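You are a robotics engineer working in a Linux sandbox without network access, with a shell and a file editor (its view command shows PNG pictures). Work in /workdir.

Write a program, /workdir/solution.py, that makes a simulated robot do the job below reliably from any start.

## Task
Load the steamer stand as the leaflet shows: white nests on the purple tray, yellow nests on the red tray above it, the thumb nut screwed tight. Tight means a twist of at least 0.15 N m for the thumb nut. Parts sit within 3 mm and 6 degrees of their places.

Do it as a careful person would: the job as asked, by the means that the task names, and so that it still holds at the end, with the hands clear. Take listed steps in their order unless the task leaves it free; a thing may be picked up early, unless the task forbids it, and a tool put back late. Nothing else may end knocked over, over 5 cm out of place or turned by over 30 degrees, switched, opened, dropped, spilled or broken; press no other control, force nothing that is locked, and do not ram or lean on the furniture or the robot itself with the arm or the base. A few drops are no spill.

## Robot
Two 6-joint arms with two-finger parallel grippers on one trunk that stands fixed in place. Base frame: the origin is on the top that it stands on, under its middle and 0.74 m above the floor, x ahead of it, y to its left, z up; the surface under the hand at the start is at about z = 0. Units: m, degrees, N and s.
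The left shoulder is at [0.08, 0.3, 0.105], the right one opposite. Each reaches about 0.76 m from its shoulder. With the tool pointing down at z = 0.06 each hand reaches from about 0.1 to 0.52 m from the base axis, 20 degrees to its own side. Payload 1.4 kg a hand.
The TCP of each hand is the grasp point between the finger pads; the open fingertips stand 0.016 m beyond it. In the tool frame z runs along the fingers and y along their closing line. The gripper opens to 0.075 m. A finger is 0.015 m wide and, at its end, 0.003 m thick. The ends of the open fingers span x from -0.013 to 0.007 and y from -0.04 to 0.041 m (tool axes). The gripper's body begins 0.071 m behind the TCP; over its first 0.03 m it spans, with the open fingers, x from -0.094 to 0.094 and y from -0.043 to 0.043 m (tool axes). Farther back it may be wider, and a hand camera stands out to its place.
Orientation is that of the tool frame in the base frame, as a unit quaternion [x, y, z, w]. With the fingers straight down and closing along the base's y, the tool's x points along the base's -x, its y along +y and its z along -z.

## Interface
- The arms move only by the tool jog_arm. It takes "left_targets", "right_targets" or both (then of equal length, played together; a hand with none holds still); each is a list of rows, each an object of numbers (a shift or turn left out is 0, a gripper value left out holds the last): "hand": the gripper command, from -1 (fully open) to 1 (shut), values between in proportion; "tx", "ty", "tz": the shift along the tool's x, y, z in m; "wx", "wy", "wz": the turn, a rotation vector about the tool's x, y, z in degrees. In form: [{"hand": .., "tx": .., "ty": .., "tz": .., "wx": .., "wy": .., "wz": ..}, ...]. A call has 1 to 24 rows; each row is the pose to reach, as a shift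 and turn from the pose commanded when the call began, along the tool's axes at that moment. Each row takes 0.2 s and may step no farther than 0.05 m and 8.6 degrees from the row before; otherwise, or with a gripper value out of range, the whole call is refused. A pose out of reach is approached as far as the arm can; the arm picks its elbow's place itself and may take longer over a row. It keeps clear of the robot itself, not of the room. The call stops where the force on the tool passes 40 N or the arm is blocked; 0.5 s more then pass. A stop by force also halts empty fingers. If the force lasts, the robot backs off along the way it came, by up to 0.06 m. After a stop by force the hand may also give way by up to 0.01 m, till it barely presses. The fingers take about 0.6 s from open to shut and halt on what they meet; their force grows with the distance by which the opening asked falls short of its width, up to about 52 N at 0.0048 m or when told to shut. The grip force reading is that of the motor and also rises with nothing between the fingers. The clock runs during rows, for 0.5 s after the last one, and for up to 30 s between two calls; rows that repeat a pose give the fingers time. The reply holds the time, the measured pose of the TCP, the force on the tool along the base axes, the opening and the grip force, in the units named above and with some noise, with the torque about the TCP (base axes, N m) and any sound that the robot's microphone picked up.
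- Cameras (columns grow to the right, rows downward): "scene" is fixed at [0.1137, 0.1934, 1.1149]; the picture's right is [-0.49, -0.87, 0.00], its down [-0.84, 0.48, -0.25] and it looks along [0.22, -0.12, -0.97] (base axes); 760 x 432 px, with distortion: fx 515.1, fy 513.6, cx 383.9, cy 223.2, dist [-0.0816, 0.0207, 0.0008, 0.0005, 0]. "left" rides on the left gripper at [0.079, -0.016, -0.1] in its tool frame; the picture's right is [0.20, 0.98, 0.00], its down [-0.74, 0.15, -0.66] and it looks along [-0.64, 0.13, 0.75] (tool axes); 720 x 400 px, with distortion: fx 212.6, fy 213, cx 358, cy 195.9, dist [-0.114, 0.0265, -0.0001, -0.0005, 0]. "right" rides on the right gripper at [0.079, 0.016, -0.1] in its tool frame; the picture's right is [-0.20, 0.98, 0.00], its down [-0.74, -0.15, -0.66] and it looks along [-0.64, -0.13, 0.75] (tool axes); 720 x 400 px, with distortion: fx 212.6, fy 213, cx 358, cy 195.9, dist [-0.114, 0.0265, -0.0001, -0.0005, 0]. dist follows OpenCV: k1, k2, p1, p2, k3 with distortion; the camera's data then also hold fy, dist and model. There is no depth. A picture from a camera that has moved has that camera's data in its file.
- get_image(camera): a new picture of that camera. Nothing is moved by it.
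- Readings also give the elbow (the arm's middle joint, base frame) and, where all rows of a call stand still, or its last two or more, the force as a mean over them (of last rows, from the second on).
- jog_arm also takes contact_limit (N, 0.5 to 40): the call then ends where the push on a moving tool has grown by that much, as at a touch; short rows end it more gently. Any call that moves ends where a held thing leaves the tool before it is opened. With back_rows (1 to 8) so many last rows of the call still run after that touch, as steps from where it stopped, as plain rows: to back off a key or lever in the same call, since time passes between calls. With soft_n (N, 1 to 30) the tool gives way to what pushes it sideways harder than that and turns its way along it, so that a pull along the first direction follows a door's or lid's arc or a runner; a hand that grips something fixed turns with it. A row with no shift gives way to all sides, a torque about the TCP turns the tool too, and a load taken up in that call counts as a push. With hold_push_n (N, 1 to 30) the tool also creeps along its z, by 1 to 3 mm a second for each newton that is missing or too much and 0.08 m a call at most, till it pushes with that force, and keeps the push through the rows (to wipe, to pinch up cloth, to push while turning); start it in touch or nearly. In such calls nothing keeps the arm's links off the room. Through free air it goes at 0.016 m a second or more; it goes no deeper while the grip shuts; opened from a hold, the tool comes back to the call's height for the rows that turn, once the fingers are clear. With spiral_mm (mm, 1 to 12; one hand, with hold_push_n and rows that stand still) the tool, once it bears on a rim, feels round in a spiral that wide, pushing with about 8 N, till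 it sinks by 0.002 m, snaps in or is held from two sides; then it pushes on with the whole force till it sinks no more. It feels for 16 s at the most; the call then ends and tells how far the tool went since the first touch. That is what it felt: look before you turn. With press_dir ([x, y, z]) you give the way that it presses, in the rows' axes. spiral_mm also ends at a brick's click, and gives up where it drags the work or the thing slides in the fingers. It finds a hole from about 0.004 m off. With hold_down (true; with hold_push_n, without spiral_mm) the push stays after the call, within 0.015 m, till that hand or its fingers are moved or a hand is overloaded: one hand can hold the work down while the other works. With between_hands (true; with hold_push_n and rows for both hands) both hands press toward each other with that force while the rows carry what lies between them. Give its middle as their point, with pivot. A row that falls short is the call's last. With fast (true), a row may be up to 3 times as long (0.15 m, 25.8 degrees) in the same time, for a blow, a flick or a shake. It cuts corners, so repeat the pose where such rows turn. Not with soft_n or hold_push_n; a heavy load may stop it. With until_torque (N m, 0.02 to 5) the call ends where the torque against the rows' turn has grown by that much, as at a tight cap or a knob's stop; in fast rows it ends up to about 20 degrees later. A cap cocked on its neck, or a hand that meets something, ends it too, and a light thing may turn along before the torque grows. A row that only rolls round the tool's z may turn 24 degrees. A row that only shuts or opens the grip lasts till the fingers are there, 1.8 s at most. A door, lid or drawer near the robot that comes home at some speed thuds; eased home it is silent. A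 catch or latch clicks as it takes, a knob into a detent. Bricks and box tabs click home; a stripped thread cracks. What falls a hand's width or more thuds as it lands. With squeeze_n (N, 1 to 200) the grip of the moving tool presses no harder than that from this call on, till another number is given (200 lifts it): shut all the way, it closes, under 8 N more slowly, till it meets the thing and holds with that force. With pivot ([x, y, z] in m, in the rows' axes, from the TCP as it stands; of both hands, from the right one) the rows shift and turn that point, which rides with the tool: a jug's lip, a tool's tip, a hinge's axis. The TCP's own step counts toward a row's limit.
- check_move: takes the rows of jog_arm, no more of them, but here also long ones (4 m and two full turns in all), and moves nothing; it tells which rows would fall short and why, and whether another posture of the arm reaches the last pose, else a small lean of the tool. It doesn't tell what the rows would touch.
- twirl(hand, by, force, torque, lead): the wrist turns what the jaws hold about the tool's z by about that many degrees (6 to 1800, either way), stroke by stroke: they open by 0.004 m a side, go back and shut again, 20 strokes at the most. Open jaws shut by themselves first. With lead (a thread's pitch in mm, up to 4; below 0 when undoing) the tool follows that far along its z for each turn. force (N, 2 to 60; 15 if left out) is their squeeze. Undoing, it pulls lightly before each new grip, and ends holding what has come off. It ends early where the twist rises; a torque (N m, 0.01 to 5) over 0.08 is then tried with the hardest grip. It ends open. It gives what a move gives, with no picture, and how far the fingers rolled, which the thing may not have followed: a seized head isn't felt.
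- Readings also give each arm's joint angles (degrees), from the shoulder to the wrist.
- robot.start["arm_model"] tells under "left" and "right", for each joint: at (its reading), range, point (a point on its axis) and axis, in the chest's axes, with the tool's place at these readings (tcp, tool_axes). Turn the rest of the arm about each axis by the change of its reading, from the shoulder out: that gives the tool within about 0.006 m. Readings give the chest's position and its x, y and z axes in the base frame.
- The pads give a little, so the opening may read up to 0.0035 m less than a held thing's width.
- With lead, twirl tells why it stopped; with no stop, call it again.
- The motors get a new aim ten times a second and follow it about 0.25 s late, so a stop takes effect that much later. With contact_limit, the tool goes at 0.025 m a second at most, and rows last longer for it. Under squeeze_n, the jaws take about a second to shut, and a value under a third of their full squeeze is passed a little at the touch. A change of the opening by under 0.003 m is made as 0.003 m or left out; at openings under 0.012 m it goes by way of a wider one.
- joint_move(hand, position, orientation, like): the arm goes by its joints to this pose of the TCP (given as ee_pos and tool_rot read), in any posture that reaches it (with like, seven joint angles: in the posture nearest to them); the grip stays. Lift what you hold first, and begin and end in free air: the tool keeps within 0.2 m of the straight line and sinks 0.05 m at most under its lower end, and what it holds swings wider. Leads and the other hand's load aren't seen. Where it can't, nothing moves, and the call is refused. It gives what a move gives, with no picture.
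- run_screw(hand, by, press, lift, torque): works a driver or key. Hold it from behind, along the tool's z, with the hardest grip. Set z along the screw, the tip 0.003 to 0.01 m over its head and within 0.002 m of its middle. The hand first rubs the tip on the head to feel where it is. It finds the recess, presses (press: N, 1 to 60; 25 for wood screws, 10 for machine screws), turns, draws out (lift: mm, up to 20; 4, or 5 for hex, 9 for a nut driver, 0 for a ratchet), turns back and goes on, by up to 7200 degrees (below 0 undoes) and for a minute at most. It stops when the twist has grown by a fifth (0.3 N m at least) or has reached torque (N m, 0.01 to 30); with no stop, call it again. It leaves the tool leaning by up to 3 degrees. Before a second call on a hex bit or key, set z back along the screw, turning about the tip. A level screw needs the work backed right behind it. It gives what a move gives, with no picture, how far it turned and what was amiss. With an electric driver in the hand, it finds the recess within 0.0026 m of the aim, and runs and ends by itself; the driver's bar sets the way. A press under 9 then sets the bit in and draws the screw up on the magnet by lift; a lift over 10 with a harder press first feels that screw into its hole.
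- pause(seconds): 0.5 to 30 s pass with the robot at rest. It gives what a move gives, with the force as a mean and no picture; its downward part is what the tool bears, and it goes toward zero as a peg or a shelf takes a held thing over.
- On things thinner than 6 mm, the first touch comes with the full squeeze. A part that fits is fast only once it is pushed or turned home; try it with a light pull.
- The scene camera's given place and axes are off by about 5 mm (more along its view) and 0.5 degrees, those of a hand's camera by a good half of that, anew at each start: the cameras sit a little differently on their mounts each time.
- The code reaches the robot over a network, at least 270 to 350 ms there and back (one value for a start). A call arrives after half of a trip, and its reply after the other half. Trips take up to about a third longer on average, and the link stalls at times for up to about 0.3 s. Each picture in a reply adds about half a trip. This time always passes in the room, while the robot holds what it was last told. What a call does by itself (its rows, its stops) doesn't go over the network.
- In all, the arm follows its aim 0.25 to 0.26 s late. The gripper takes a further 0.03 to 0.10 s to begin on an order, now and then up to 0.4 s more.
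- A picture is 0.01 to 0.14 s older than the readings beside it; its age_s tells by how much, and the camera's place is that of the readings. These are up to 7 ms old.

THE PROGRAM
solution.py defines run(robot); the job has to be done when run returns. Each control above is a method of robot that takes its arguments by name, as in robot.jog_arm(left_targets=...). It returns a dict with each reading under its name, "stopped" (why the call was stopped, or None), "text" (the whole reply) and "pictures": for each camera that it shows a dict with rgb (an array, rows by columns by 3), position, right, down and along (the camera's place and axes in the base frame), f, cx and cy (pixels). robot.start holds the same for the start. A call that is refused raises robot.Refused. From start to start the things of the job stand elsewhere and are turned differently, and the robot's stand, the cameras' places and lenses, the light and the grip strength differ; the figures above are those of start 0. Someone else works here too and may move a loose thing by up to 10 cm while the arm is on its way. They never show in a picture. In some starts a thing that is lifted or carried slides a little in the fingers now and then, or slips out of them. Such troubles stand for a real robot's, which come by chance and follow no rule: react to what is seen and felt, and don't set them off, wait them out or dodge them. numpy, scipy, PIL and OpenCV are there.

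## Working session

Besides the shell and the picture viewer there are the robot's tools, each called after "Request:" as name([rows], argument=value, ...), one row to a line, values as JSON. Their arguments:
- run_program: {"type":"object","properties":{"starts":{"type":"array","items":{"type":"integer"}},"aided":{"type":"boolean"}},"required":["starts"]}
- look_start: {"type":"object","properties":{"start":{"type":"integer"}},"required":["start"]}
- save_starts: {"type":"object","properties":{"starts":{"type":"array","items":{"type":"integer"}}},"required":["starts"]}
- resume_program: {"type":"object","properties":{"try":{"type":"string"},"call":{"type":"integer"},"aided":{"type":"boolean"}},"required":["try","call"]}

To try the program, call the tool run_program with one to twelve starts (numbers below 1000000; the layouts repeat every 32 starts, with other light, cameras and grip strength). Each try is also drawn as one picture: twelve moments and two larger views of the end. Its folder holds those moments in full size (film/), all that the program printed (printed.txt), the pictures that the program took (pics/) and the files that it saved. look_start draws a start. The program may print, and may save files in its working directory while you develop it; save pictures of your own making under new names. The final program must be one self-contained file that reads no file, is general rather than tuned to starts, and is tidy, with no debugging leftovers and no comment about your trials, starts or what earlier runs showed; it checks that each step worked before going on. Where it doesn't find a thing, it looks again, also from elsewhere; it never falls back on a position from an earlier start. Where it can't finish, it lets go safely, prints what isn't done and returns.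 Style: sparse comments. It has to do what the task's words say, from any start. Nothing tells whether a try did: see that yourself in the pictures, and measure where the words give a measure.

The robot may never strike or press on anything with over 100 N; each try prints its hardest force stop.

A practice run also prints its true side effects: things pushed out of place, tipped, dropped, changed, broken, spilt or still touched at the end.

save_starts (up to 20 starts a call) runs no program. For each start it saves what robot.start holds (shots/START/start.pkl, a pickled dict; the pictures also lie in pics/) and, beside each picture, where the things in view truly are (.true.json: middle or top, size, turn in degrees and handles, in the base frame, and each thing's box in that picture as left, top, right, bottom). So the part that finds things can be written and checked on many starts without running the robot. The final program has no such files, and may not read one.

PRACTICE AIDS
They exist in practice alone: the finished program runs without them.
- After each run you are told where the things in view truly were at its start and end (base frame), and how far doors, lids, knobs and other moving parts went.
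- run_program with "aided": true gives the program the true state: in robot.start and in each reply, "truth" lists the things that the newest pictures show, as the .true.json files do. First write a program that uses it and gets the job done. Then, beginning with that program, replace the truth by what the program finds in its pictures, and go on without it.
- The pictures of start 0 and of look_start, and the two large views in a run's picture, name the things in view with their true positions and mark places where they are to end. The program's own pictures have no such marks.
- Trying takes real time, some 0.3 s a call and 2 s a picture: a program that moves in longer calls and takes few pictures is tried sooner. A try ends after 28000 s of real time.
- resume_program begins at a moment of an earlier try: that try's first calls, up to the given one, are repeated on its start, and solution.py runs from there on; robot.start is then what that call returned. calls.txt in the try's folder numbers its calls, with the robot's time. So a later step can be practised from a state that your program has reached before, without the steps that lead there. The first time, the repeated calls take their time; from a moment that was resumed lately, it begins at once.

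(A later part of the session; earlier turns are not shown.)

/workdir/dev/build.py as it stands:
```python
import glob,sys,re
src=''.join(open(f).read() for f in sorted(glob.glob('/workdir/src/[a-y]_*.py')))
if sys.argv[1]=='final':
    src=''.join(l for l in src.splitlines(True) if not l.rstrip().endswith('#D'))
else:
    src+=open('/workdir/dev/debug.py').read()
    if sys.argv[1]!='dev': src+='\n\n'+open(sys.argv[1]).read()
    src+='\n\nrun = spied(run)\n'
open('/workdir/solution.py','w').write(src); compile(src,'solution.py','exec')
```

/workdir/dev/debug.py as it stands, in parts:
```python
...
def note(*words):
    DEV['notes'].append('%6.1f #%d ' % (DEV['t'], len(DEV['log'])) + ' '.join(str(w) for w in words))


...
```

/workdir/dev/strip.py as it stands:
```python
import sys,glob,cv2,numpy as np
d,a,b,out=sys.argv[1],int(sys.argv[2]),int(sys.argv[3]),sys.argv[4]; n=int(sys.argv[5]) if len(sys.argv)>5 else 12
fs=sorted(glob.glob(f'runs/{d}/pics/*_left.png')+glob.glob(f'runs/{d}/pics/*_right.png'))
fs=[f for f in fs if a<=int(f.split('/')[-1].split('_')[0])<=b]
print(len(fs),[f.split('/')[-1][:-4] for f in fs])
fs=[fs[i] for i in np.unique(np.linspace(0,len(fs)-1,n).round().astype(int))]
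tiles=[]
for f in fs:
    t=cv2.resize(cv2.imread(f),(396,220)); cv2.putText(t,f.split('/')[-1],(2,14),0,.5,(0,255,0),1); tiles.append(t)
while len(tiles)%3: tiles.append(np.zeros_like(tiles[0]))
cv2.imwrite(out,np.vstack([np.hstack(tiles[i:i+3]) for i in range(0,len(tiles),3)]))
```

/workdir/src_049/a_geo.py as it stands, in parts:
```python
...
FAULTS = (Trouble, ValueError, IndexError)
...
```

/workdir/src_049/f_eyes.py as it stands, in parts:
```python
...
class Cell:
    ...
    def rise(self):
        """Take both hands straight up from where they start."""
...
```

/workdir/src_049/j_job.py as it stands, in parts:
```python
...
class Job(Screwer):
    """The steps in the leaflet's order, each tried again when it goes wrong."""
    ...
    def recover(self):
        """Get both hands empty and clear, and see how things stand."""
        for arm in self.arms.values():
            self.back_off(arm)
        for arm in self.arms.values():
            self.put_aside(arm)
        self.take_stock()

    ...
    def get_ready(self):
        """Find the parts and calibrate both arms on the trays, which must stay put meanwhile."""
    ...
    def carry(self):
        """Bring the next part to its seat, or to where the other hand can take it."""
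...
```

View /workdir/dev/m1.png

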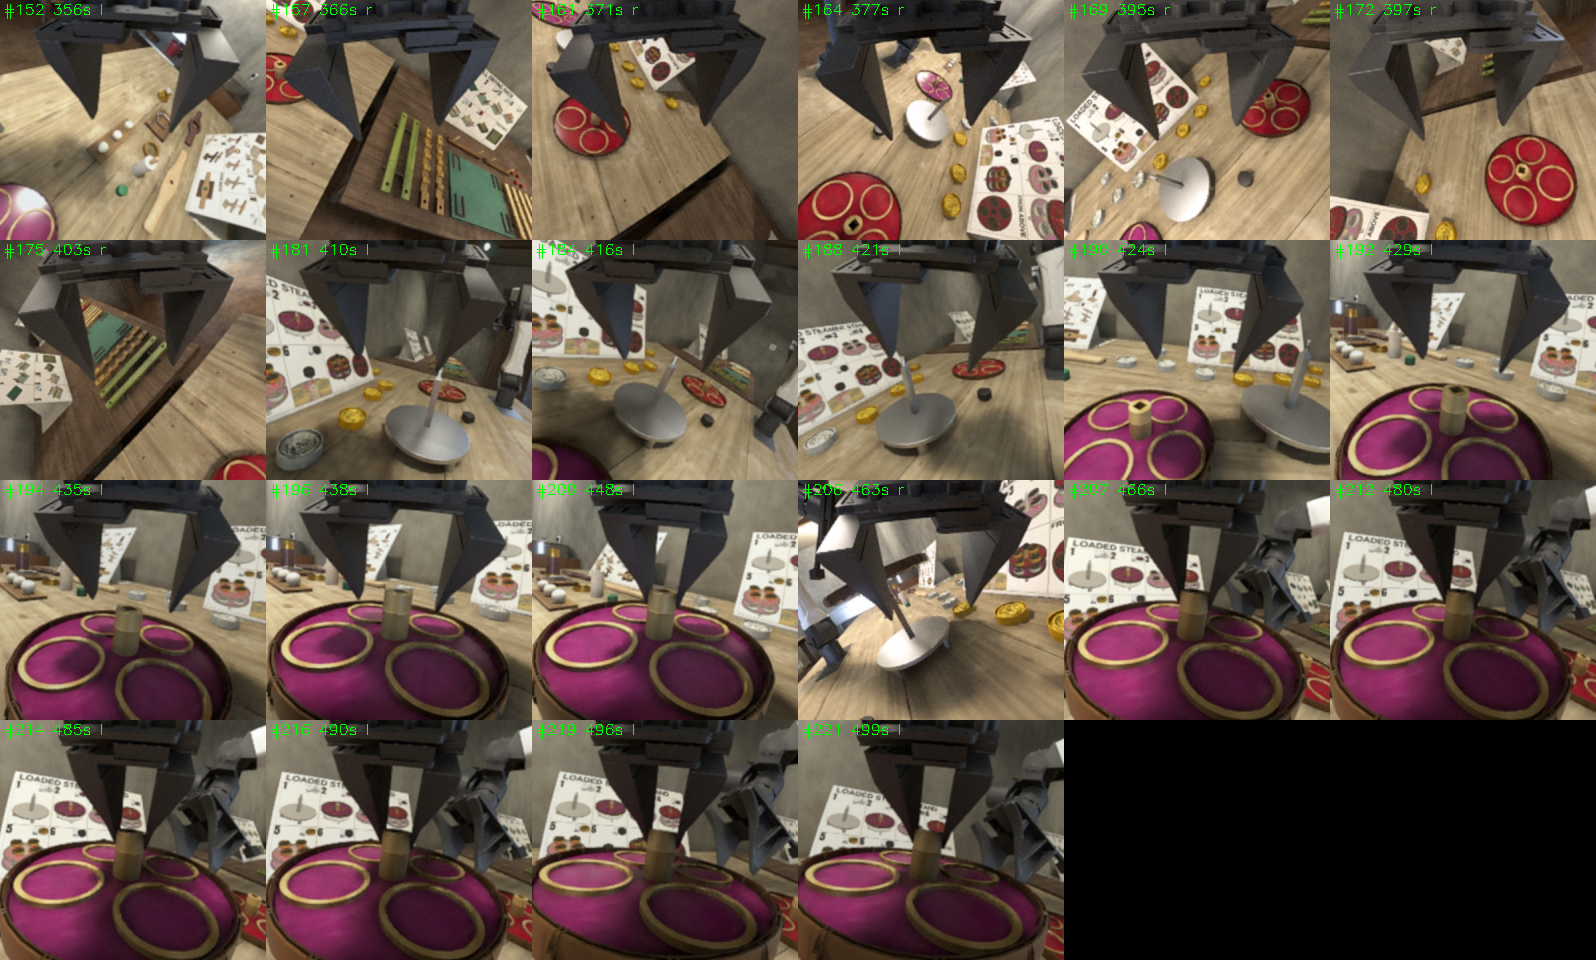

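```bash
cd /workdir && python dev/strip.py 049_start531 108 150 dev/m1.png 18
```

```text
10 ['112_right', '115_right', '118_right', '123_right', '126_right', '134_left', '137_left', '140_left', '145_left', '148_left']
```

View /workdir/dev/m1.png

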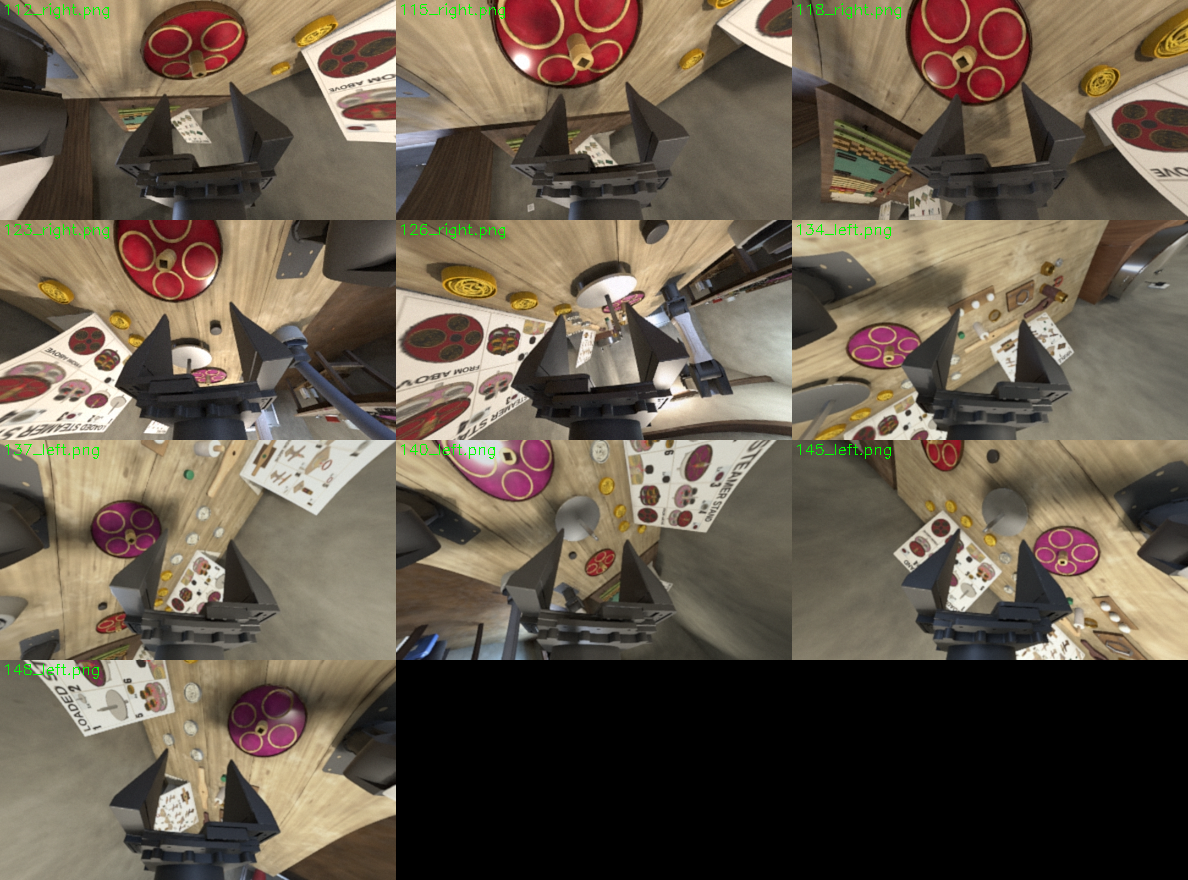

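```bash
cd /workdir && python dev/strip.py 049_start531 219 330 dev/m1.png 24
```

```text
35 ['219_left', '221_left', '227_left', '229_left', '231_left', '233_left', '236_left', '238_left', '240_left', '242_left', '244_left', '246_left', '249_left', '253_left', '261_left', '264_left', '267_left', '270_left', '275_left', '278_left', '281_left', '286_right', '290_right', '293_right', '297_right', '300_right', '303_right', '309_left', '312_left', '315_left', '317_left', '320_left', '322_left', '324_left', '327_left']
```

View /workdir/dev/m1.png

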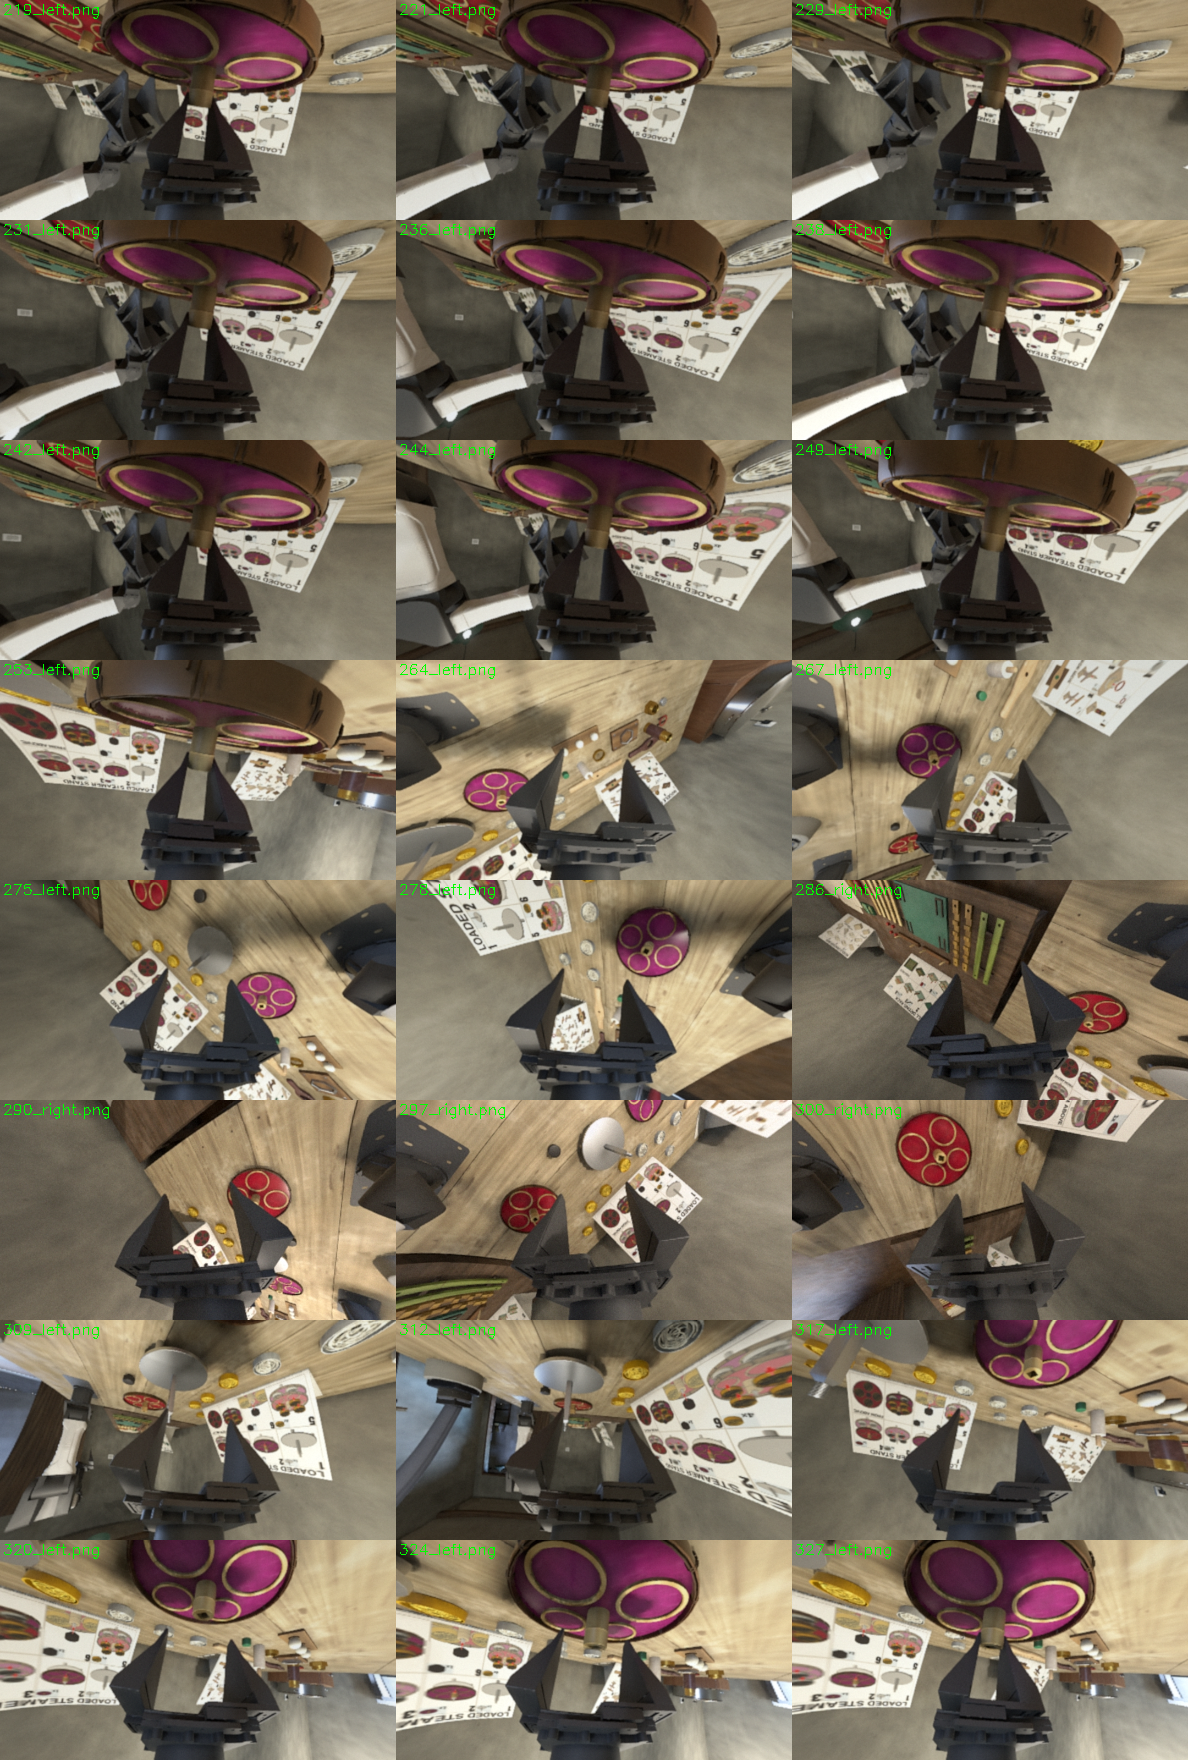

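```bash
cd /workdir && cat dev/x17.py; cat dev/debug.py | head -90; cat src/j_job.py
```

```text
_side = Job.look_from_new_side


def studies(self):
    self.rise()
    for _ in range(3):
        try:
            self.get_ready()
            break
        except FAULTS as t:
            print(t)
            self.recover()
    arms = sorted(self.arms.values(), key=lambda arm: norm(self.top().place - arm.base))
    arms = arms[:1] if norm(self.top().place - arms[1].base) > .48 else arms
    berth = self.room.berth
    for k in range(8):
        old = k >= 6
        Job.look_from_new_side = (lambda s, a, t, si, st, *r: _side(s, a, t, si, st)) if old else _side
        self.room.berth = (lambda a, q, w: np.ones(len(q))) if old else berth
        note('MODE', 'old' if old else 'new')
        try:
            self.study_stand(arms[k % len(arms)])
        except FAULTS as t:
            print(t)
    self.checked = True


Job.work = studies


# ---- development only
import pickle, time, os, sys, traceback
np.set_printoptions(suppress=True, linewidth=200, precision=2)
DEV = {'truth': {}, 'log': [], 'notes': [], 'moves': [], 't': 0.}
TRUE_NAMES = {'white': 'white n', 'yellow': 'yellow n', 'nut': 'thumb', 'stand': 'steamer stand', 'purple': 'purple l', 'red': 'red l'}


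def note(*words):
    DEV['notes'].append('%6.1f #%d ' % (DEV['t'], len(DEV['log'])) + ' '.join(str(w) for w in words))


def true_of(kind, place):
    L = [t for t in DEV['truth'].get('now', []) if t['name'].startswith(TRUE_NAMES[kind])]
    return min(L, key=lambda t: norm(np.array(t['centre'])[:2] - place[:2])) if L else None


def against_truth(cell, part):
    t = true_of(part.kind, part.place)
    if t is None:
        return ''
    h = SHAPES[part.kind][-1][1] / 2
    return 'TRUE %s err %s yaw %.0f/%.0f tilt %s' % (t['centre'], (apply(part.pose, h * UP) - t['centre']) * 1000, t['yaw'], yaw_of(part.pose) / DEG, t.get('tilt'))


class Spy:
    def __init__(self, robot):
        self.inner, self.start, self.Refused = robot, robot.start, robot.Refused

    def __getattr__(self, name):
        if name.startswith('__') or name == 'inner':

        def call(**k):
            r = getattr(self.inner, name)(**k)
            DEV['t'] = r.get('t', DEV['t'])
            if r.get('truth'):
                DEV['truth']['now'] = r['truth']
            slim = dict(r)
            if r.get('pictures'):
                slim['pictures'] = {c: {**p, 'rgb': cv2.imencode('.png', p['rgb'])[1]} for c, p in r['pictures'].items()}
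            DEV['log'].append((name, k, slim))
            extra = {a: b for a, b in r.items() if not a.startswith(('left_', 'right_', 'chest', 'left joints', 'right joints')) and a not in ('text', 'truth', 'pictures', 't', 'taken') and b}
            if extra:
                note('  !', name, extra)
            return r
        return call


def checkpoint(cell, name):
    robots = cell.robot
    cell.robot = None
    for arm in cell.arms.values():
        arm.robot = None
    pickle.dump(dump_state(cell), open('state_%s.pkl' % name, 'wb'))
    cell.robot = robots
    for arm in cell.arms.values():
        arm.robot = robots
    note('CHECKPOINT', name, 'after call', len(DEV['log']))


class Keeper(pickle.Pickler):
    def reducer_override(self, obj):
        if isinstance(obj, type) and globals().get(obj.__name__) is obj and obj.__name__ in KEPT:
            return (eval, ('__import__("builtins").KEPT_CLASSES["%s"]' % obj.__name__,))
        return NotImplemented


KEPT = ('Screwer', 'Planner', 'Handler', 'Seat', 'Arm', 'Cell', 'Job', 'Part', 'Mark', 'Survey', 'Room', 'View', 'Fit')


def dump_state(cell):
    import io
    f = io.BytesIO()
    Keeper(f).dump(cell)
    return f.getvalue()


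def restore(path, robot):
    import builtins
    builtins.KEPT_CLASSES = {k: globals().get(k) for k in KEPT}
    cell = pickle.loads(pickle.load(open(path, 'rb')))
    cell.robot = robot
    for arm in cell.arms.values():
        arm.robot = robot
    for part in cell.parts:
        part.lean = getattr(part, 'lean', 0); part.centred = getattr(part, 'centred', 0.)
    return cell



# ---------------------------------------------------------------- the job

ORDER = ('purple', 'white', 'red', 'yellow', 'nut')


class Job(Screwer):
    """The steps in the leaflet's order, each tried again when it goes wrong."""

    def __init__(self, robot):
        super().__init__(robot)
        self.ready = self.tight = self.checked = False
        self.calibrations = 0

    def left_to_do(self):
        return [kind for kind in ORDER if sum(part.kind == kind for part in self.stack) < WANTED[kind]]

    def still_holds(self, arm):
        part = arm.load
        if part is not None and arm.width < GRIPS[part.kind][1] - .005:
            print(f'the {NAMES[part.kind]} has slipped out of the hand')
            self.lose(part)
            arm.load = None
        return arm.load is not None

    def back_off(self, arm):
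        """After a trouble, draw the hand up from whatever it is near."""
        if arm.adrift:
            arm.call('pause', seconds=1.)
            arm.aim = arm.q.copy()
        self.update()
        holds, here = self.still_holds(arm), arm.tool()
        rise = .04 * (here[2, 3] < .19 and self.room.clearance(arm, arm.q[None])[0] < .02)
        if holds and arm.load.is_tray and norm((here[:3, 3] - self.top().place)[:2]) < .03:
            rise = STUD_Z + .012 - arm.load.place[2]
        if not holds and arm.width < WIDE_OPEN - .02:
            arm.grip(arm.width + .012)
        if arm.own_gap(arm.q, arm.hand()) < .02:
            out = polar(heading_of(here))
            out *= np.sign(out @ (here[:3, 3] - arm.base))
            arm.send(arm.line(motion(.025 * out + .02 * UP) @ here, 6)[1:] + arm.aim - arm.q)
        if arm.adrift:
            arm.find_aim()
        if rise > .003:
            try:
                arm.glide(raised(arm.tool(), rise), .04, free=False)
            except OutOfReach:
                arm.glide_shoulder(arm.lowered(arm.q, np.zeros(3), here[2, 3] + rise)[1])

    def recover(self):
        """Get both hands empty and clear, and see how things stand."""
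        for arm in self.arms.values():
            self.back_off(arm)
        for arm in self.arms.values():
            self.put_aside(arm)
        self.take_stock()

    def put_aside(self, arm):
        part = arm.load
        if part is None:
            return
        self.find_hold(arm, self.look(arm))
        seats, grips = self.table_seats(part, part.home), upright(np.zeros(3), TURNS) @ inverse(part.held)
        if part.kind in RIMS:
            seats += [Seat(None, seat.pose @ resting(part.kind, part.pose)) for seat in seats]
        for seat in seats:
            if np.isfinite(self.place_costs(arm, part.kind, seat, grips).min()):
                return self.set_down(arm, seat)
        raise Trouble(f'there is no place to put the {NAMES[part.kind]} down')

    def get_ready(self):
        """Find the parts and calibrate both arms on the trays, which must stay put meanwhile."""
        self.survey.clear()
        self.parts.clear()
        self.search(LARGE)
        for arm in self.arms.values():
            self.calibrate(arm)
        self.take_stock()
        note('misses', len(self.survey.marks), (self.survey.misses() * 1000).round(1))  #D
        self.calibrations += 1
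        faults = len(self.survey.marks) - len(LARGE) + (self.survey.misses() > .005).sum()
        if faults > self.calibrations // 3:
            raise Moved('something has moved while the arms were calibrated')
        self.ready = True

    def next_move(self, kind):
        for part in self.parts:
            if part.lean:
                print(f'the {NAMES[part.kind]} has tipped over; turning it upright')
                return self.righting(part)
        return kind in ('purple', 'red') and self.make_room() or self.plan(kind)

    def check_tier(self, arm, kind):
        """Before a part of this kind goes onto the stand, see that all below it sits right."""
        top = self.top()
        for tries in range(3):
            self.study_stand(arm)
            if self.left_to_do()[0] != kind:
                raise Trouble('a nest is out of its ring')
            note('TIER', top.kind, '%.1f' % (wrap(yaw_of(top.pose) - top.centred, np.pi / 2) / DEG), against_truth(self, top))  #D
            if tries == 2:
                # Squared up twice and still not as it was: the whole stand has been turned.
                top.centred = yaw_of(top.pose)
            if not top.is_tray or abs(wrap(yaw_of(top.pose) - top.centred, np.pi / 2)) < 1.5 * DEG:
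                return
            self.square_up(top)

    def choose(self, kind):
        self.search(['stand', kind])
        for part in self.parts:
            if part.stray and part.kind in RESTS and part.place[2] < DISC_Z:
                self.examine(part)
        for _ in range(4):
            arm, part, grip, seat = self.next_move(kind)
            if seat.base and kind not in ('white', 'yellow'):
                self.check_tier(arm, kind)
                arm, part, grip, seat = self.plan(kind)
            try:
                part.home = part.place * [1, 1, 0]
                self.pick(arm, part, grip)
                return arm, seat
            except (Moved, OutOfReach):
                if arm.load is not None:
                    raise
                self.back_off(arm)
        raise Trouble(f'the {NAMES[kind]} keeps moving')

    def carry(self):
        """Bring the next part to its seat, or to where the other hand can take it."""
        arm, seat = self.choose(self.left_to_do()[0])
        if seat.base is None:
            self.set_down(arm, seat)
        elif arm.load.is_tray:
            self.seat_tray(arm, seat)
        else:
            put = self.seat_nut if arm.load.kind == 'nut' else self.seat_nest
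            try:
                put(arm, seat)
            except Moved:
                self.back_off(arm)
                if arm.load is not None:
                    put(arm, seat)

    def check(self):
        """Look over the finished stand once more, and take the hands away."""
        self.study_stand(min(self.arms.values(), key=lambda arm: norm(arm.tool()[:3, 3] - self.top().place)))
        for arm in self.arms.values():
            self.park(arm)
        self.checked = not self.left_to_do()

    def work(self):
        troubles = 0
        for _ in range(70):
            try:
                if troubles:
                    self.recover()
                elif not self.ready:
                    self.rise()
                if not self.ready:
                    self.get_ready()
                elif self.left_to_do():
                    self.carry()
                elif not self.tight:
                    self.tighten()
                else:
                    self.check()
                troubles = 0
                self.mishaps.clear()
                checkpoint(self, '%02d' % (len(self.stack) + self.tight))  #D
            except FAULTS as trouble:
                print(trouble)
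                note('TROUBLE', trouble, traceback.format_exc().splitlines()[-7:-2:2])  #D
                troubles += 1
                self.mishaps += [(arm, arm.q) for arm in self.arms.values()] * (not isinstance(trouble, Moved))
            if self.checked or troubles == 8:
                return

    def give_up(self):
        """Put down what is held and take the hands away, as far as that can be done."""
        for arm in self.arms.values():
            for step in (self.back_off, self.put_aside, self.park):
                try:
                    step(arm)
                except FAULTS as trouble:
                    print(trouble)
        undone = [f'the {NAMES[kind]} is not in place' for kind in self.left_to_do()]
        undone += ['the thumb nut is not tight'] * (not self.tight)
        print('Not done: ' + ('; '.join(undone) or 'the last look at the stand'))


def run(robot):
    job = Job(robot)
    try:
        job.work()
    finally:
        if job.checked:
            print('The stand is loaded and the thumb nut is tight.')
        else:
            job.give_up()
```

```bash
cd /workdir && cat src/f_eyes.py; grep -n "def post_votes" -A32 src/c_see.py
```

```text
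# ---------------------------------------------------------------- finding things

WANTED = {'stand': 1, 'purple': 1, 'red': 1, 'white': 4, 'yellow': 4, 'nut': 1}
TABLE_MIDDLE = np.array([.3, 0, 0])
LARGE = ('stand', 'purple', 'red')
LEAST_SCORES = {'stand': .45, 'purple': .25, 'red': .25}
# Bearings and rolls of the raised hand at which its camera sees all of its side of the table.
LOOKOUTS = np.array([(75, 100), (30, 100), (-25, 100), (-55, -80), (-10, -80), (35, -80)]) * DEG


class Cell:
    """The robot with what it knows of the table: looking, measuring and getting about."""

    def __init__(self, robot):
        self.robot = robot
        self.arms = {name: Arm(robot, name) for name in ('left', 'right')}
        self.survey = Survey(self.arms.values())
        self.room = Room(self.arms)
        self.parts, self.stack, self.span = self.room.parts, [], [-.3, .3]
        self.false_alarms, self.mishaps, self.fallen = [], [], set()
        self.dice, self.looks = np.random.default_rng(0), 0

    def all_of(self, kind):
        return [part for part in self.parts if part.kind == kind]

    def loose(self, kind):
        return [part for part in self.all_of(kind) if part.seat is None]

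    def top(self):
        """The uppermost tray on the stand, or the bare stand."""
        return (self.all_of('stand') + [part for part in self.stack if part.is_tray])[-1]

    def update(self):
        """Let all parts follow the survey, the stack that they lie on, or the hand that holds them."""
        for part in self.parts:
            if part.mark is not None:
                part.pose = part.mark.pose
        for tray in reversed([part for part in self.stack if part.is_tray]):
            tray.seat.base.pose = tray.pose @ inverse(tray.seat.offset)
        for part in self.stack:
            part.pose = part.seat.pose
        for arm in self.arms.values():
            if arm.load is not None:
                arm.load.held = arm.lens() @ arm.hold
                arm.load.pose = arm.tool() @ arm.load.held

    def other(self, arm):
        return self.arms['left' if arm.name == 'right' else 'right']

    def look(self, arm):
        picture = self.robot.get_image(camera=arm.name)['pictures'][arm.name]
        arm.q = arm.solve(camera_pose(picture) @ inverse(arm.mount), arm.q, False, -DEG)[0]
        view = View(arm, picture)
        self.looks += 1
        self.update()
        for each in self.arms.values():
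            centres, radii = each.spheres(each.q)
            view.cover(centres, radii + (.001 if each is arm else .012))
            view.cover(each.base + vec(0, np.linspace(-.08, .08, 5), 0), [.05] * 5)
        view.cover(vec(0, 0, np.linspace(0, .3, 9)), [.05] * 9)
        return view

    def look_from(self, arm, q):
        self.travel(arm, q, WIDE_OPEN)
        arm.rest()
        return self.look(arm)

    def look_round(self):
        """Pictures of the whole table, from high up."""
        views = []
        for arm in self.arms.values():
            self.park(self.other(arm))
            postures = [self.raised_posture(arm, *lookout) for lookout in arm.side * LOOKOUTS]
            gaps = self.room.clearance(arm, np.array(postures), WIDE_OPEN)
            mine = [self.look_from(arm, q) for q, gap in zip(postures, gaps) if gap > min(.02, .9 * gaps.max())]
            change = wood_gains(mine)
            arm.gains *= change
            for view in mine:
                view.rgb *= change
            views += mine
        return views

    def covers(self, part):
        """Cylinders that may hide the edges of this part."""
        found = [(x, y, radius + .002, bottom, top + .001) for other in self.parts if other is not part
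                 for x, y, radius, bottom, top in other.cylinders() if top > part.place[2] + FLOOR_Z + .003]
        if part.is_tray or part.kind == 'stand':
            x, y, radius, bottom, top = part.cylinders()[1]
            found.append((x, y, radius + .002, bottom, top))
        return found

    def match(self, view, part, guess, spans):
        """A good fit of the part's outline, starting from `guess`, or None."""
        doubt = self.survey.doubt(view, guess) + part.stray * np.array([0, 0, .003, .07, .07, 0])
        turn = .1 if part.is_tray or part.lean else .001
        spread = np.r_[.015, .015, 2 * doubt[2] + .001, 2 * doubt[3:5] + .5 * DEG, turn]
        before, part.pose = part.pose, guess
        fit = view.fit(part.shape, guess, spread, spans, self.covers(part))
        if part.is_tray and part.seat and fit.sought < 50:
            fit = view.fit('laden', guess, spread, spans, self.covers(part))
        part.pose = before
        miss = twist(inverse(guess) @ view.pose @ fit.pose)
        sound = fit.good(.62 if part.kind == 'nut' else .55, 35 if part.is_tray else 27)
        note('match', view.arm.name, part.kind, fit.found, fit.sought, miss[:3] * 1000, miss[3:] / DEG, sound)  #D
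        return fit if sound and (np.abs(miss) < 3 * spread + [0, 0, .001, 2 * DEG, 2 * DEG, 0]).all() else None

    def guesses(self, view, part, reach, level):
        """Rough poses for a part that may have been moved, the nearest first."""
        rivals = [other.place for other in self.all_of(part.kind) if other is not part and other.held is None]
        poses = [pose for score, pose in spot([view], part.kind, part.place, reach, level) if score > .3]
        poses = sorted(poses, key=lambda pose: norm(pose[:3, 3] - part.place))[:4]
        for pose in poses + [part.pose] * (part.radius <= NEST_R):
            turn = wrap(yaw_of(pose) - yaw_of(part.pose), np.pi / 2) if part.is_tray else 0
            guess = upright(pose[:3, 3], yaw_of(part.pose) + turn)
            if part.radius <= NEST_R:
                guess = view.snap(part.shape, guess)
            if all(norm((guess[:3, 3] - rival)[:2]) > part.radius for rival in rivals):
                yield guess

    def measure(self, view, part, reach=.14):
        """Find the part in the view, near where it was. Gives how far off it was, or None."""
        level = part.seat.height if part.seat else part.place[2] * part.stray
        fit = self.match(view, part, part.pose, (4, 3, 2, 2)) if part.seat or part.mark or part.stray else None
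        for guess in [] if fit else self.guesses(view, part, reach, level):
            fit = self.match(view, part, guess, (6, 4, 3, 2, 2))
            if fit:
                break
        if fit is None:
            return None
        seen, part.last_seen = view.pose @ fit.pose, self.looks
        off = norm((seen - part.pose)[:2, 3])
        if part.stray:
            part.pose, part.stray = seen, seen[2, 3] > .003 or lean_of(seen) > (3 if part.is_tray else 8) * DEG
            level = 0.
        if not part.stray:
            slack = part.mark and .003 + 3 * norm(self.survey.doubt(view, seen, part.mark)[:2])
            if part.mark is None or norm((seen - part.mark.pose)[:2, 3]) > slack * max(1, norm(fit.pose[:3, 3]) / .25):
                part.mark = Mark(seen, level)
            self.survey.add(view, part.mark, fit)
        self.update()
        note('measured', view.arm.name, part.kind, 'off %.1f' % (off * 1000), 'from %.2f' % norm(fit.pose[:3, 3]), 'mark', part.mark and self.survey.marks.index(part.mark), against_truth(self, part))  #D
        return off

    def missing(self, kinds=WANTED):
        return [kind for kind in kinds if len(self.all_of(kind)) < WANTED[kind]]

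    def is_free(self, part):
        """Whether a part can lie there: within reach, and clear of the others unless one has fallen."""
        others = [other for other in self.parts if other.kind == part.kind or not part.place[2]
                  and (other.seat or not {part.kind, other.kind} & self.fallen)]
        apart = all(norm((part.place - other.place)[:2]) > other.radius + part.radius
                    - (.06 if part.kind in LARGE and other.kind in LARGE else .012) for other in others)
        reach = min(norm(part.place - arm.base) for arm in self.arms.values())
        return apart and .06 < reach < .7 and part.place[0] > .03 and self.room.leaflet_gap(part.place) > 0

    def dismiss(self, part):
        self.parts.remove(part)
        self.false_alarms.append((part.kind, part.place))

    def worth(self, kind, score, place):
        """A find counts for less where a closer look has failed, and far from the stand, where other work lies."""
        failed = sum(kind == k and norm(place - p) < .03 for k, p in self.false_alarms)
        far = max([norm(place - stand.place) - (.3 if kind == 'nut' else .45) for stand in self.all_of('stand')] + [0])
        return score - .2 * failed - min(.4, 1.5 * far)

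    def scan(self, views, kinds=WANTED, former=()):
        """Add the likeliest finds in these views for the missing parts, which may still be at their former places."""
        for kind in self.missing(kinds):
            covers = [cylinder for part in self.parts for cylinder in part.cylinders()]
            spots = spot(views, kind, TABLE_MIDDLE, .8, 0., covers)
            if self.stack and kind in self.fallen & {'white', 'yellow'}:
                spots += spot(views, kind, self.top().place, TRAY_R, self.top().place[2] + .007)
            finds = [(self.worth(kind, score, pose[:3, 3]), Part(kind, pose)) for score, pose in spots]
            finds += [(LEAST_SCORES.get(kind, .5) + .01, part) for part in former if part.kind == kind]
            for score, part in sorted(finds, key=lambda find: -find[0]):
                score > .33 and note('find', kind, '%.2f' % score, self.is_free(part), against_truth(self, part))  #D
                if score > LEAST_SCORES.get(kind, .35) and self.missing([kind]) and self.is_free(part):
                    part.stray = kind in self.fallen and all(norm(part.place - other.place) > .02 for other in former)
                    self.parts.append(part)

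    def measure_large(self, views):
        """Measure the stand and the trays in all views, the nearest first. Gives those that none showed."""
        large = [part for part in self.parts if part.kind in LARGE and not part.stray
                 and not any(tray.is_tray and tray.seat.base is part for tray in self.stack)]
        sights = sorted(itertools.product(views, large), key=lambda sight: (
            not sight[1].is_tray, norm(sight[1].place - sight[0].pose[:3, 3])))
        seen = []
        for view, part in sights:
            if self.in_sight(view, part, .55) and self.measure(view, part) is not None:
                seen.append(part)
                for each in views:
                    each.pose = each.arm.eye(each.q)
        return [part for part in large if part not in seen]

    def take_stock(self):
        """Find everything anew that is not on the stand."""
        views = self.look_round()
        former = [part for part in self.parts if not (part.seat or part.stray or part.lean or part.kind in LARGE)]
        self.parts[:] = [part for part in self.parts if part not in former]
        self.scan(views, LARGE)
        gone = [part for part in self.measure_large(views) if not part.seat]
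        if gone:
            self.parts[:] = [part for part in self.parts if part not in gone]
            self.scan(views, LARGE, gone)
        self.room.chart(views)
        self.scan(views, WANTED, former)
        self.room.chart(views)
        sides = [part.place[1] + way * part.radius for part in self.parts for way in (-1, 1)] + self.span
        self.span = [min(sides), max(sides)]

    def search(self, kinds):
        """Look for what is missing of these kinds, from high up and then from closer by."""
        if self.missing(kinds):
            self.take_stock()
        for arm in self.arms.values():
            for bearing, reach in itertools.product((-45, 0, 45, -85), (.42, .2)):
                if not self.missing(kinds):
                    return
                self.park(self.other(arm))
                q = self.viewpoints(arm, arm.base + reach * polar(arm.side * bearing * DEG), .25, .35)
                if len(q):
                    self.scan([self.look_from(arm, q[np.abs(q - arm.q).max(1).argmin()])], kinds)
        if self.missing(kinds):
            self.false_alarms.clear()
            raise Trouble(f'the {NAMES[self.missing(kinds)[0]]} is not to be found')

    def travel(self, arm, goal, width=None, short=0.):
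        """Go to a posture by a clear way, or stop `short` of it."""
        if arm.adrift:
            arm.find_aim()
        if norm(goal - arm.q) > .5 * DEG:
            self.update()
            route = self.room.route(arm, goal, max(width or 0, arm.width))
            if route is None:
                self.mishaps.append((arm, goal))
                raise OutOfReach(f'there is no clear way for the {arm.name} arm')
            path, gap = route
            note('travel', arm.name, len(path), 'gap %.1f' % (gap[1:-1].min() * 1000), 'berth %.0f' % (1000 * self.room.berth(arm, path, WIDE_OPEN).min()))  #D
            places = arm.read_pose(path)[:, :3, 3]
            count = np.flatnonzero(np.r_[True, norm(places - places[-1]) >= short])[-1]
            if count > 2:
                arm.follow(path[:count], np.clip(.02 + 5 * gap[:count], .04, .19), width)

    def raised_posture(self, arm, bearing, roll=0.):
        pose = tool_pose(arm.base + .26 * polar(bearing) + .27 * UP, bearing, 30 * DEG)
        return arm.solve(pose @ upright(np.zeros(3), roll))[0]

    def park(self, arm):
        q = self.raised_posture(arm, arm.side * 95 * DEG)
        if np.abs(q - arm.q).max() > 4 * DEG:
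            self.travel(arm, q, WIDE_OPEN)

    def rise(self):
        """Take both hands straight up from where they start."""
        for arm in self.arms.values():
            arm.find_aim()
            place = arm.tool()[:3, 3]
            out = unit(place * [1, 1, 0] - arm.base)
            arm.glide(tool_pose(place * [1, 1, 0] + .02 * out + .25 * UP, bearing_of(out), 28 * DEG), .12, WIDE_OPEN)
            arm.follow(np.linspace(arm.q, self.raised_posture(arm, arm.side * 95 * DEG), 60), .22)

    def viewpoints(self, arm, target, near=.17, far=.27, needed=False):
        """Clear postures from which the hand camera has the target in free sight; near the post only if `needed`."""
        bearing = bearing_of(target - arm.base)
        turn, tilt, roll, down, aside, distance = self.dice.uniform(
            [-1, -.1, -.6, .15, -.3, near], [1, .8, .6, .5, .3, far], (400, 6)).T
        T = tool_pose(np.zeros(3), bearing + turn, tilt) @ upright(np.zeros(3), roll)
        sight = apply(arm.mount, unit(vec(aside, -down - .15, 1)) * distance[:, None])
        T[:, :3, 3] = target - (T[:, :3, :3] @ sight[..., None])[..., 0]
        q, reached = arm.solve(T, margin=6 * DEG)
        q = q[reached & (T[:, 2, 3] > .09)]
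        if not len(q):
            return q
        gap = self.room.clearance(arm, q, WIDE_OPEN)
        q = q[gap > np.clip(.7 * gap.max(), .015, .03)]
        if not len(q):
            return q
        blockers = [c for c in self.room.obstacles(arm) if norm(target[:2] - c[:2]) > .01 or c[3] > STUD_Z]
        sighted = ~hidden(np.tile(target + .01 * UP, (len(q), 1)), arm.eye(q)[:, :3, 3], blockers)
        safe = sighted & (self.room.berth(arm, q, WIDE_OPEN) > .012)
        note('viewpoints', sighted.sum(), safe.sum())  #D
        return q[sighted if needed and not safe.any() else safe]

    def watch(self, arm, part):
        """Look at a part from low down and afar. Gives how far off it was, or None if there is no such view."""
        for _ in range(4):
            q = self.viewpoints(arm, part.place + .02 * UP, .26, .42)
            if not len(q):
                continue
            try:
                view = self.look_from(arm, q[(np.abs(q - arm.q).max(1) + 6 * arm.eye(q)[:, 2, 3]).argmin()])
            except OutOfReach:
                continue
            if (off := self.measure(view, part)) is not None:
                return off

    def calibrate(self, arm):
        """Look at the trays from the postures about which least is known, then at the stand, which both arms see."""
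        trays, done = self.all_of('purple') + self.all_of('red'), 0
        self.park(self.other(arm))
        for _ in range(12):
            best = None
            for tray in trays:
                q = self.viewpoints(arm, tray.place)
                if len(q):
                    doubt = self.survey.novelty(arm, q, tray.pose) / (1 + .4 * np.abs(q - arm.q).max(1))
                    if best is None or doubt.max() > best[0]:
                        best = doubt.max(), q[doubt.argmax()]
            if best is None:
                break
            view = self.look_from(arm, best[1])
            seen = [self.measure(view, tray) for tray in trays if self.in_sight(view, tray, .36)]
            done += any(off is not None for off in seen)
            if done == 6:
                self.watch(arm, self.top())
                return
        raise Trouble(f'the {arm.name} camera did not see the trays')

    def in_sight(self, view, part, within):
        return norm(part.place - view.pose[:3, 3]) < within and view.shows(view.pixels(part.place), 40)
346:def post_votes(view, place):
347-    """How well the edges of the stand's square post fit each of POST_YAWS."""
348-    toward = (view.pose[:3, 3] - place) * [1, 1, 0]
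349-    across = np.cross(UP, unit(toward))
350-    offsets, heights = np.arange(-.014, .0141, .0001), np.arange(DISC_Z + .008, POST_Z - .002, .001)
351-    pixels = view.pixels(place + heights[:, None, None] * UP + offsets[:, None] * across)
352-    rows = view.shows(pixels).all(1)
353-    if rows.sum() < 30:
354-        return 0 * POST_YAWS
355-    strip = cv2.GaussianBlur(sample(np.log(view.rgb + 10), pixels[rows], cv2.INTER_CUBIC), (0, 0), 2, sigmaY=1.5)
356-    slope = np.gradient(strip, axis=1)
357-    edge = np.sqrt(norm(slope) + 2 * np.abs(slope[..., 0] - slope[..., 2])).mean(0)
358-    edge -= blur(edge[None], 15)[0]
359-    corners = POST_HALF * 2 ** .5 * polar(POST_YAWS[:, None] + (np.arange(4) + .5) * np.pi / 2)
360-    nearness = corners @ unit(toward)
361-    sideways = corners @ across / (1 - nearness / norm(toward))
362-    in_sight = nearness > nearness.min(1, keepdims=True)
363-    slips = np.arange(-.0025, .0026, .0001)[:, None, None]
364-    votes = (np.interp(sideways + slips, offsets, edge) * in_sight).sum(-1) / edge.std()
365-    return (votes - 2 * (slips[..., 0] / .01) ** 2).max(0)
```

```bash
cd /workdir && cat > dev/x19.py <<'EOF'
def first_tray(self):
    self.rise()
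    for _ in range(3):
        try:
            self.get_ready()
            break
        except FAULTS as t:
            print(t)
            self.recover()
    try:
        while not self.stack:
            self.carry()
    except FAULTS as t:
        print(t)
        note('TROUBLE', t)
    self.checked = True


Job.work = first_tray
EOF
python dev/build.py dev/x19.py
```

```text
(no output)
```

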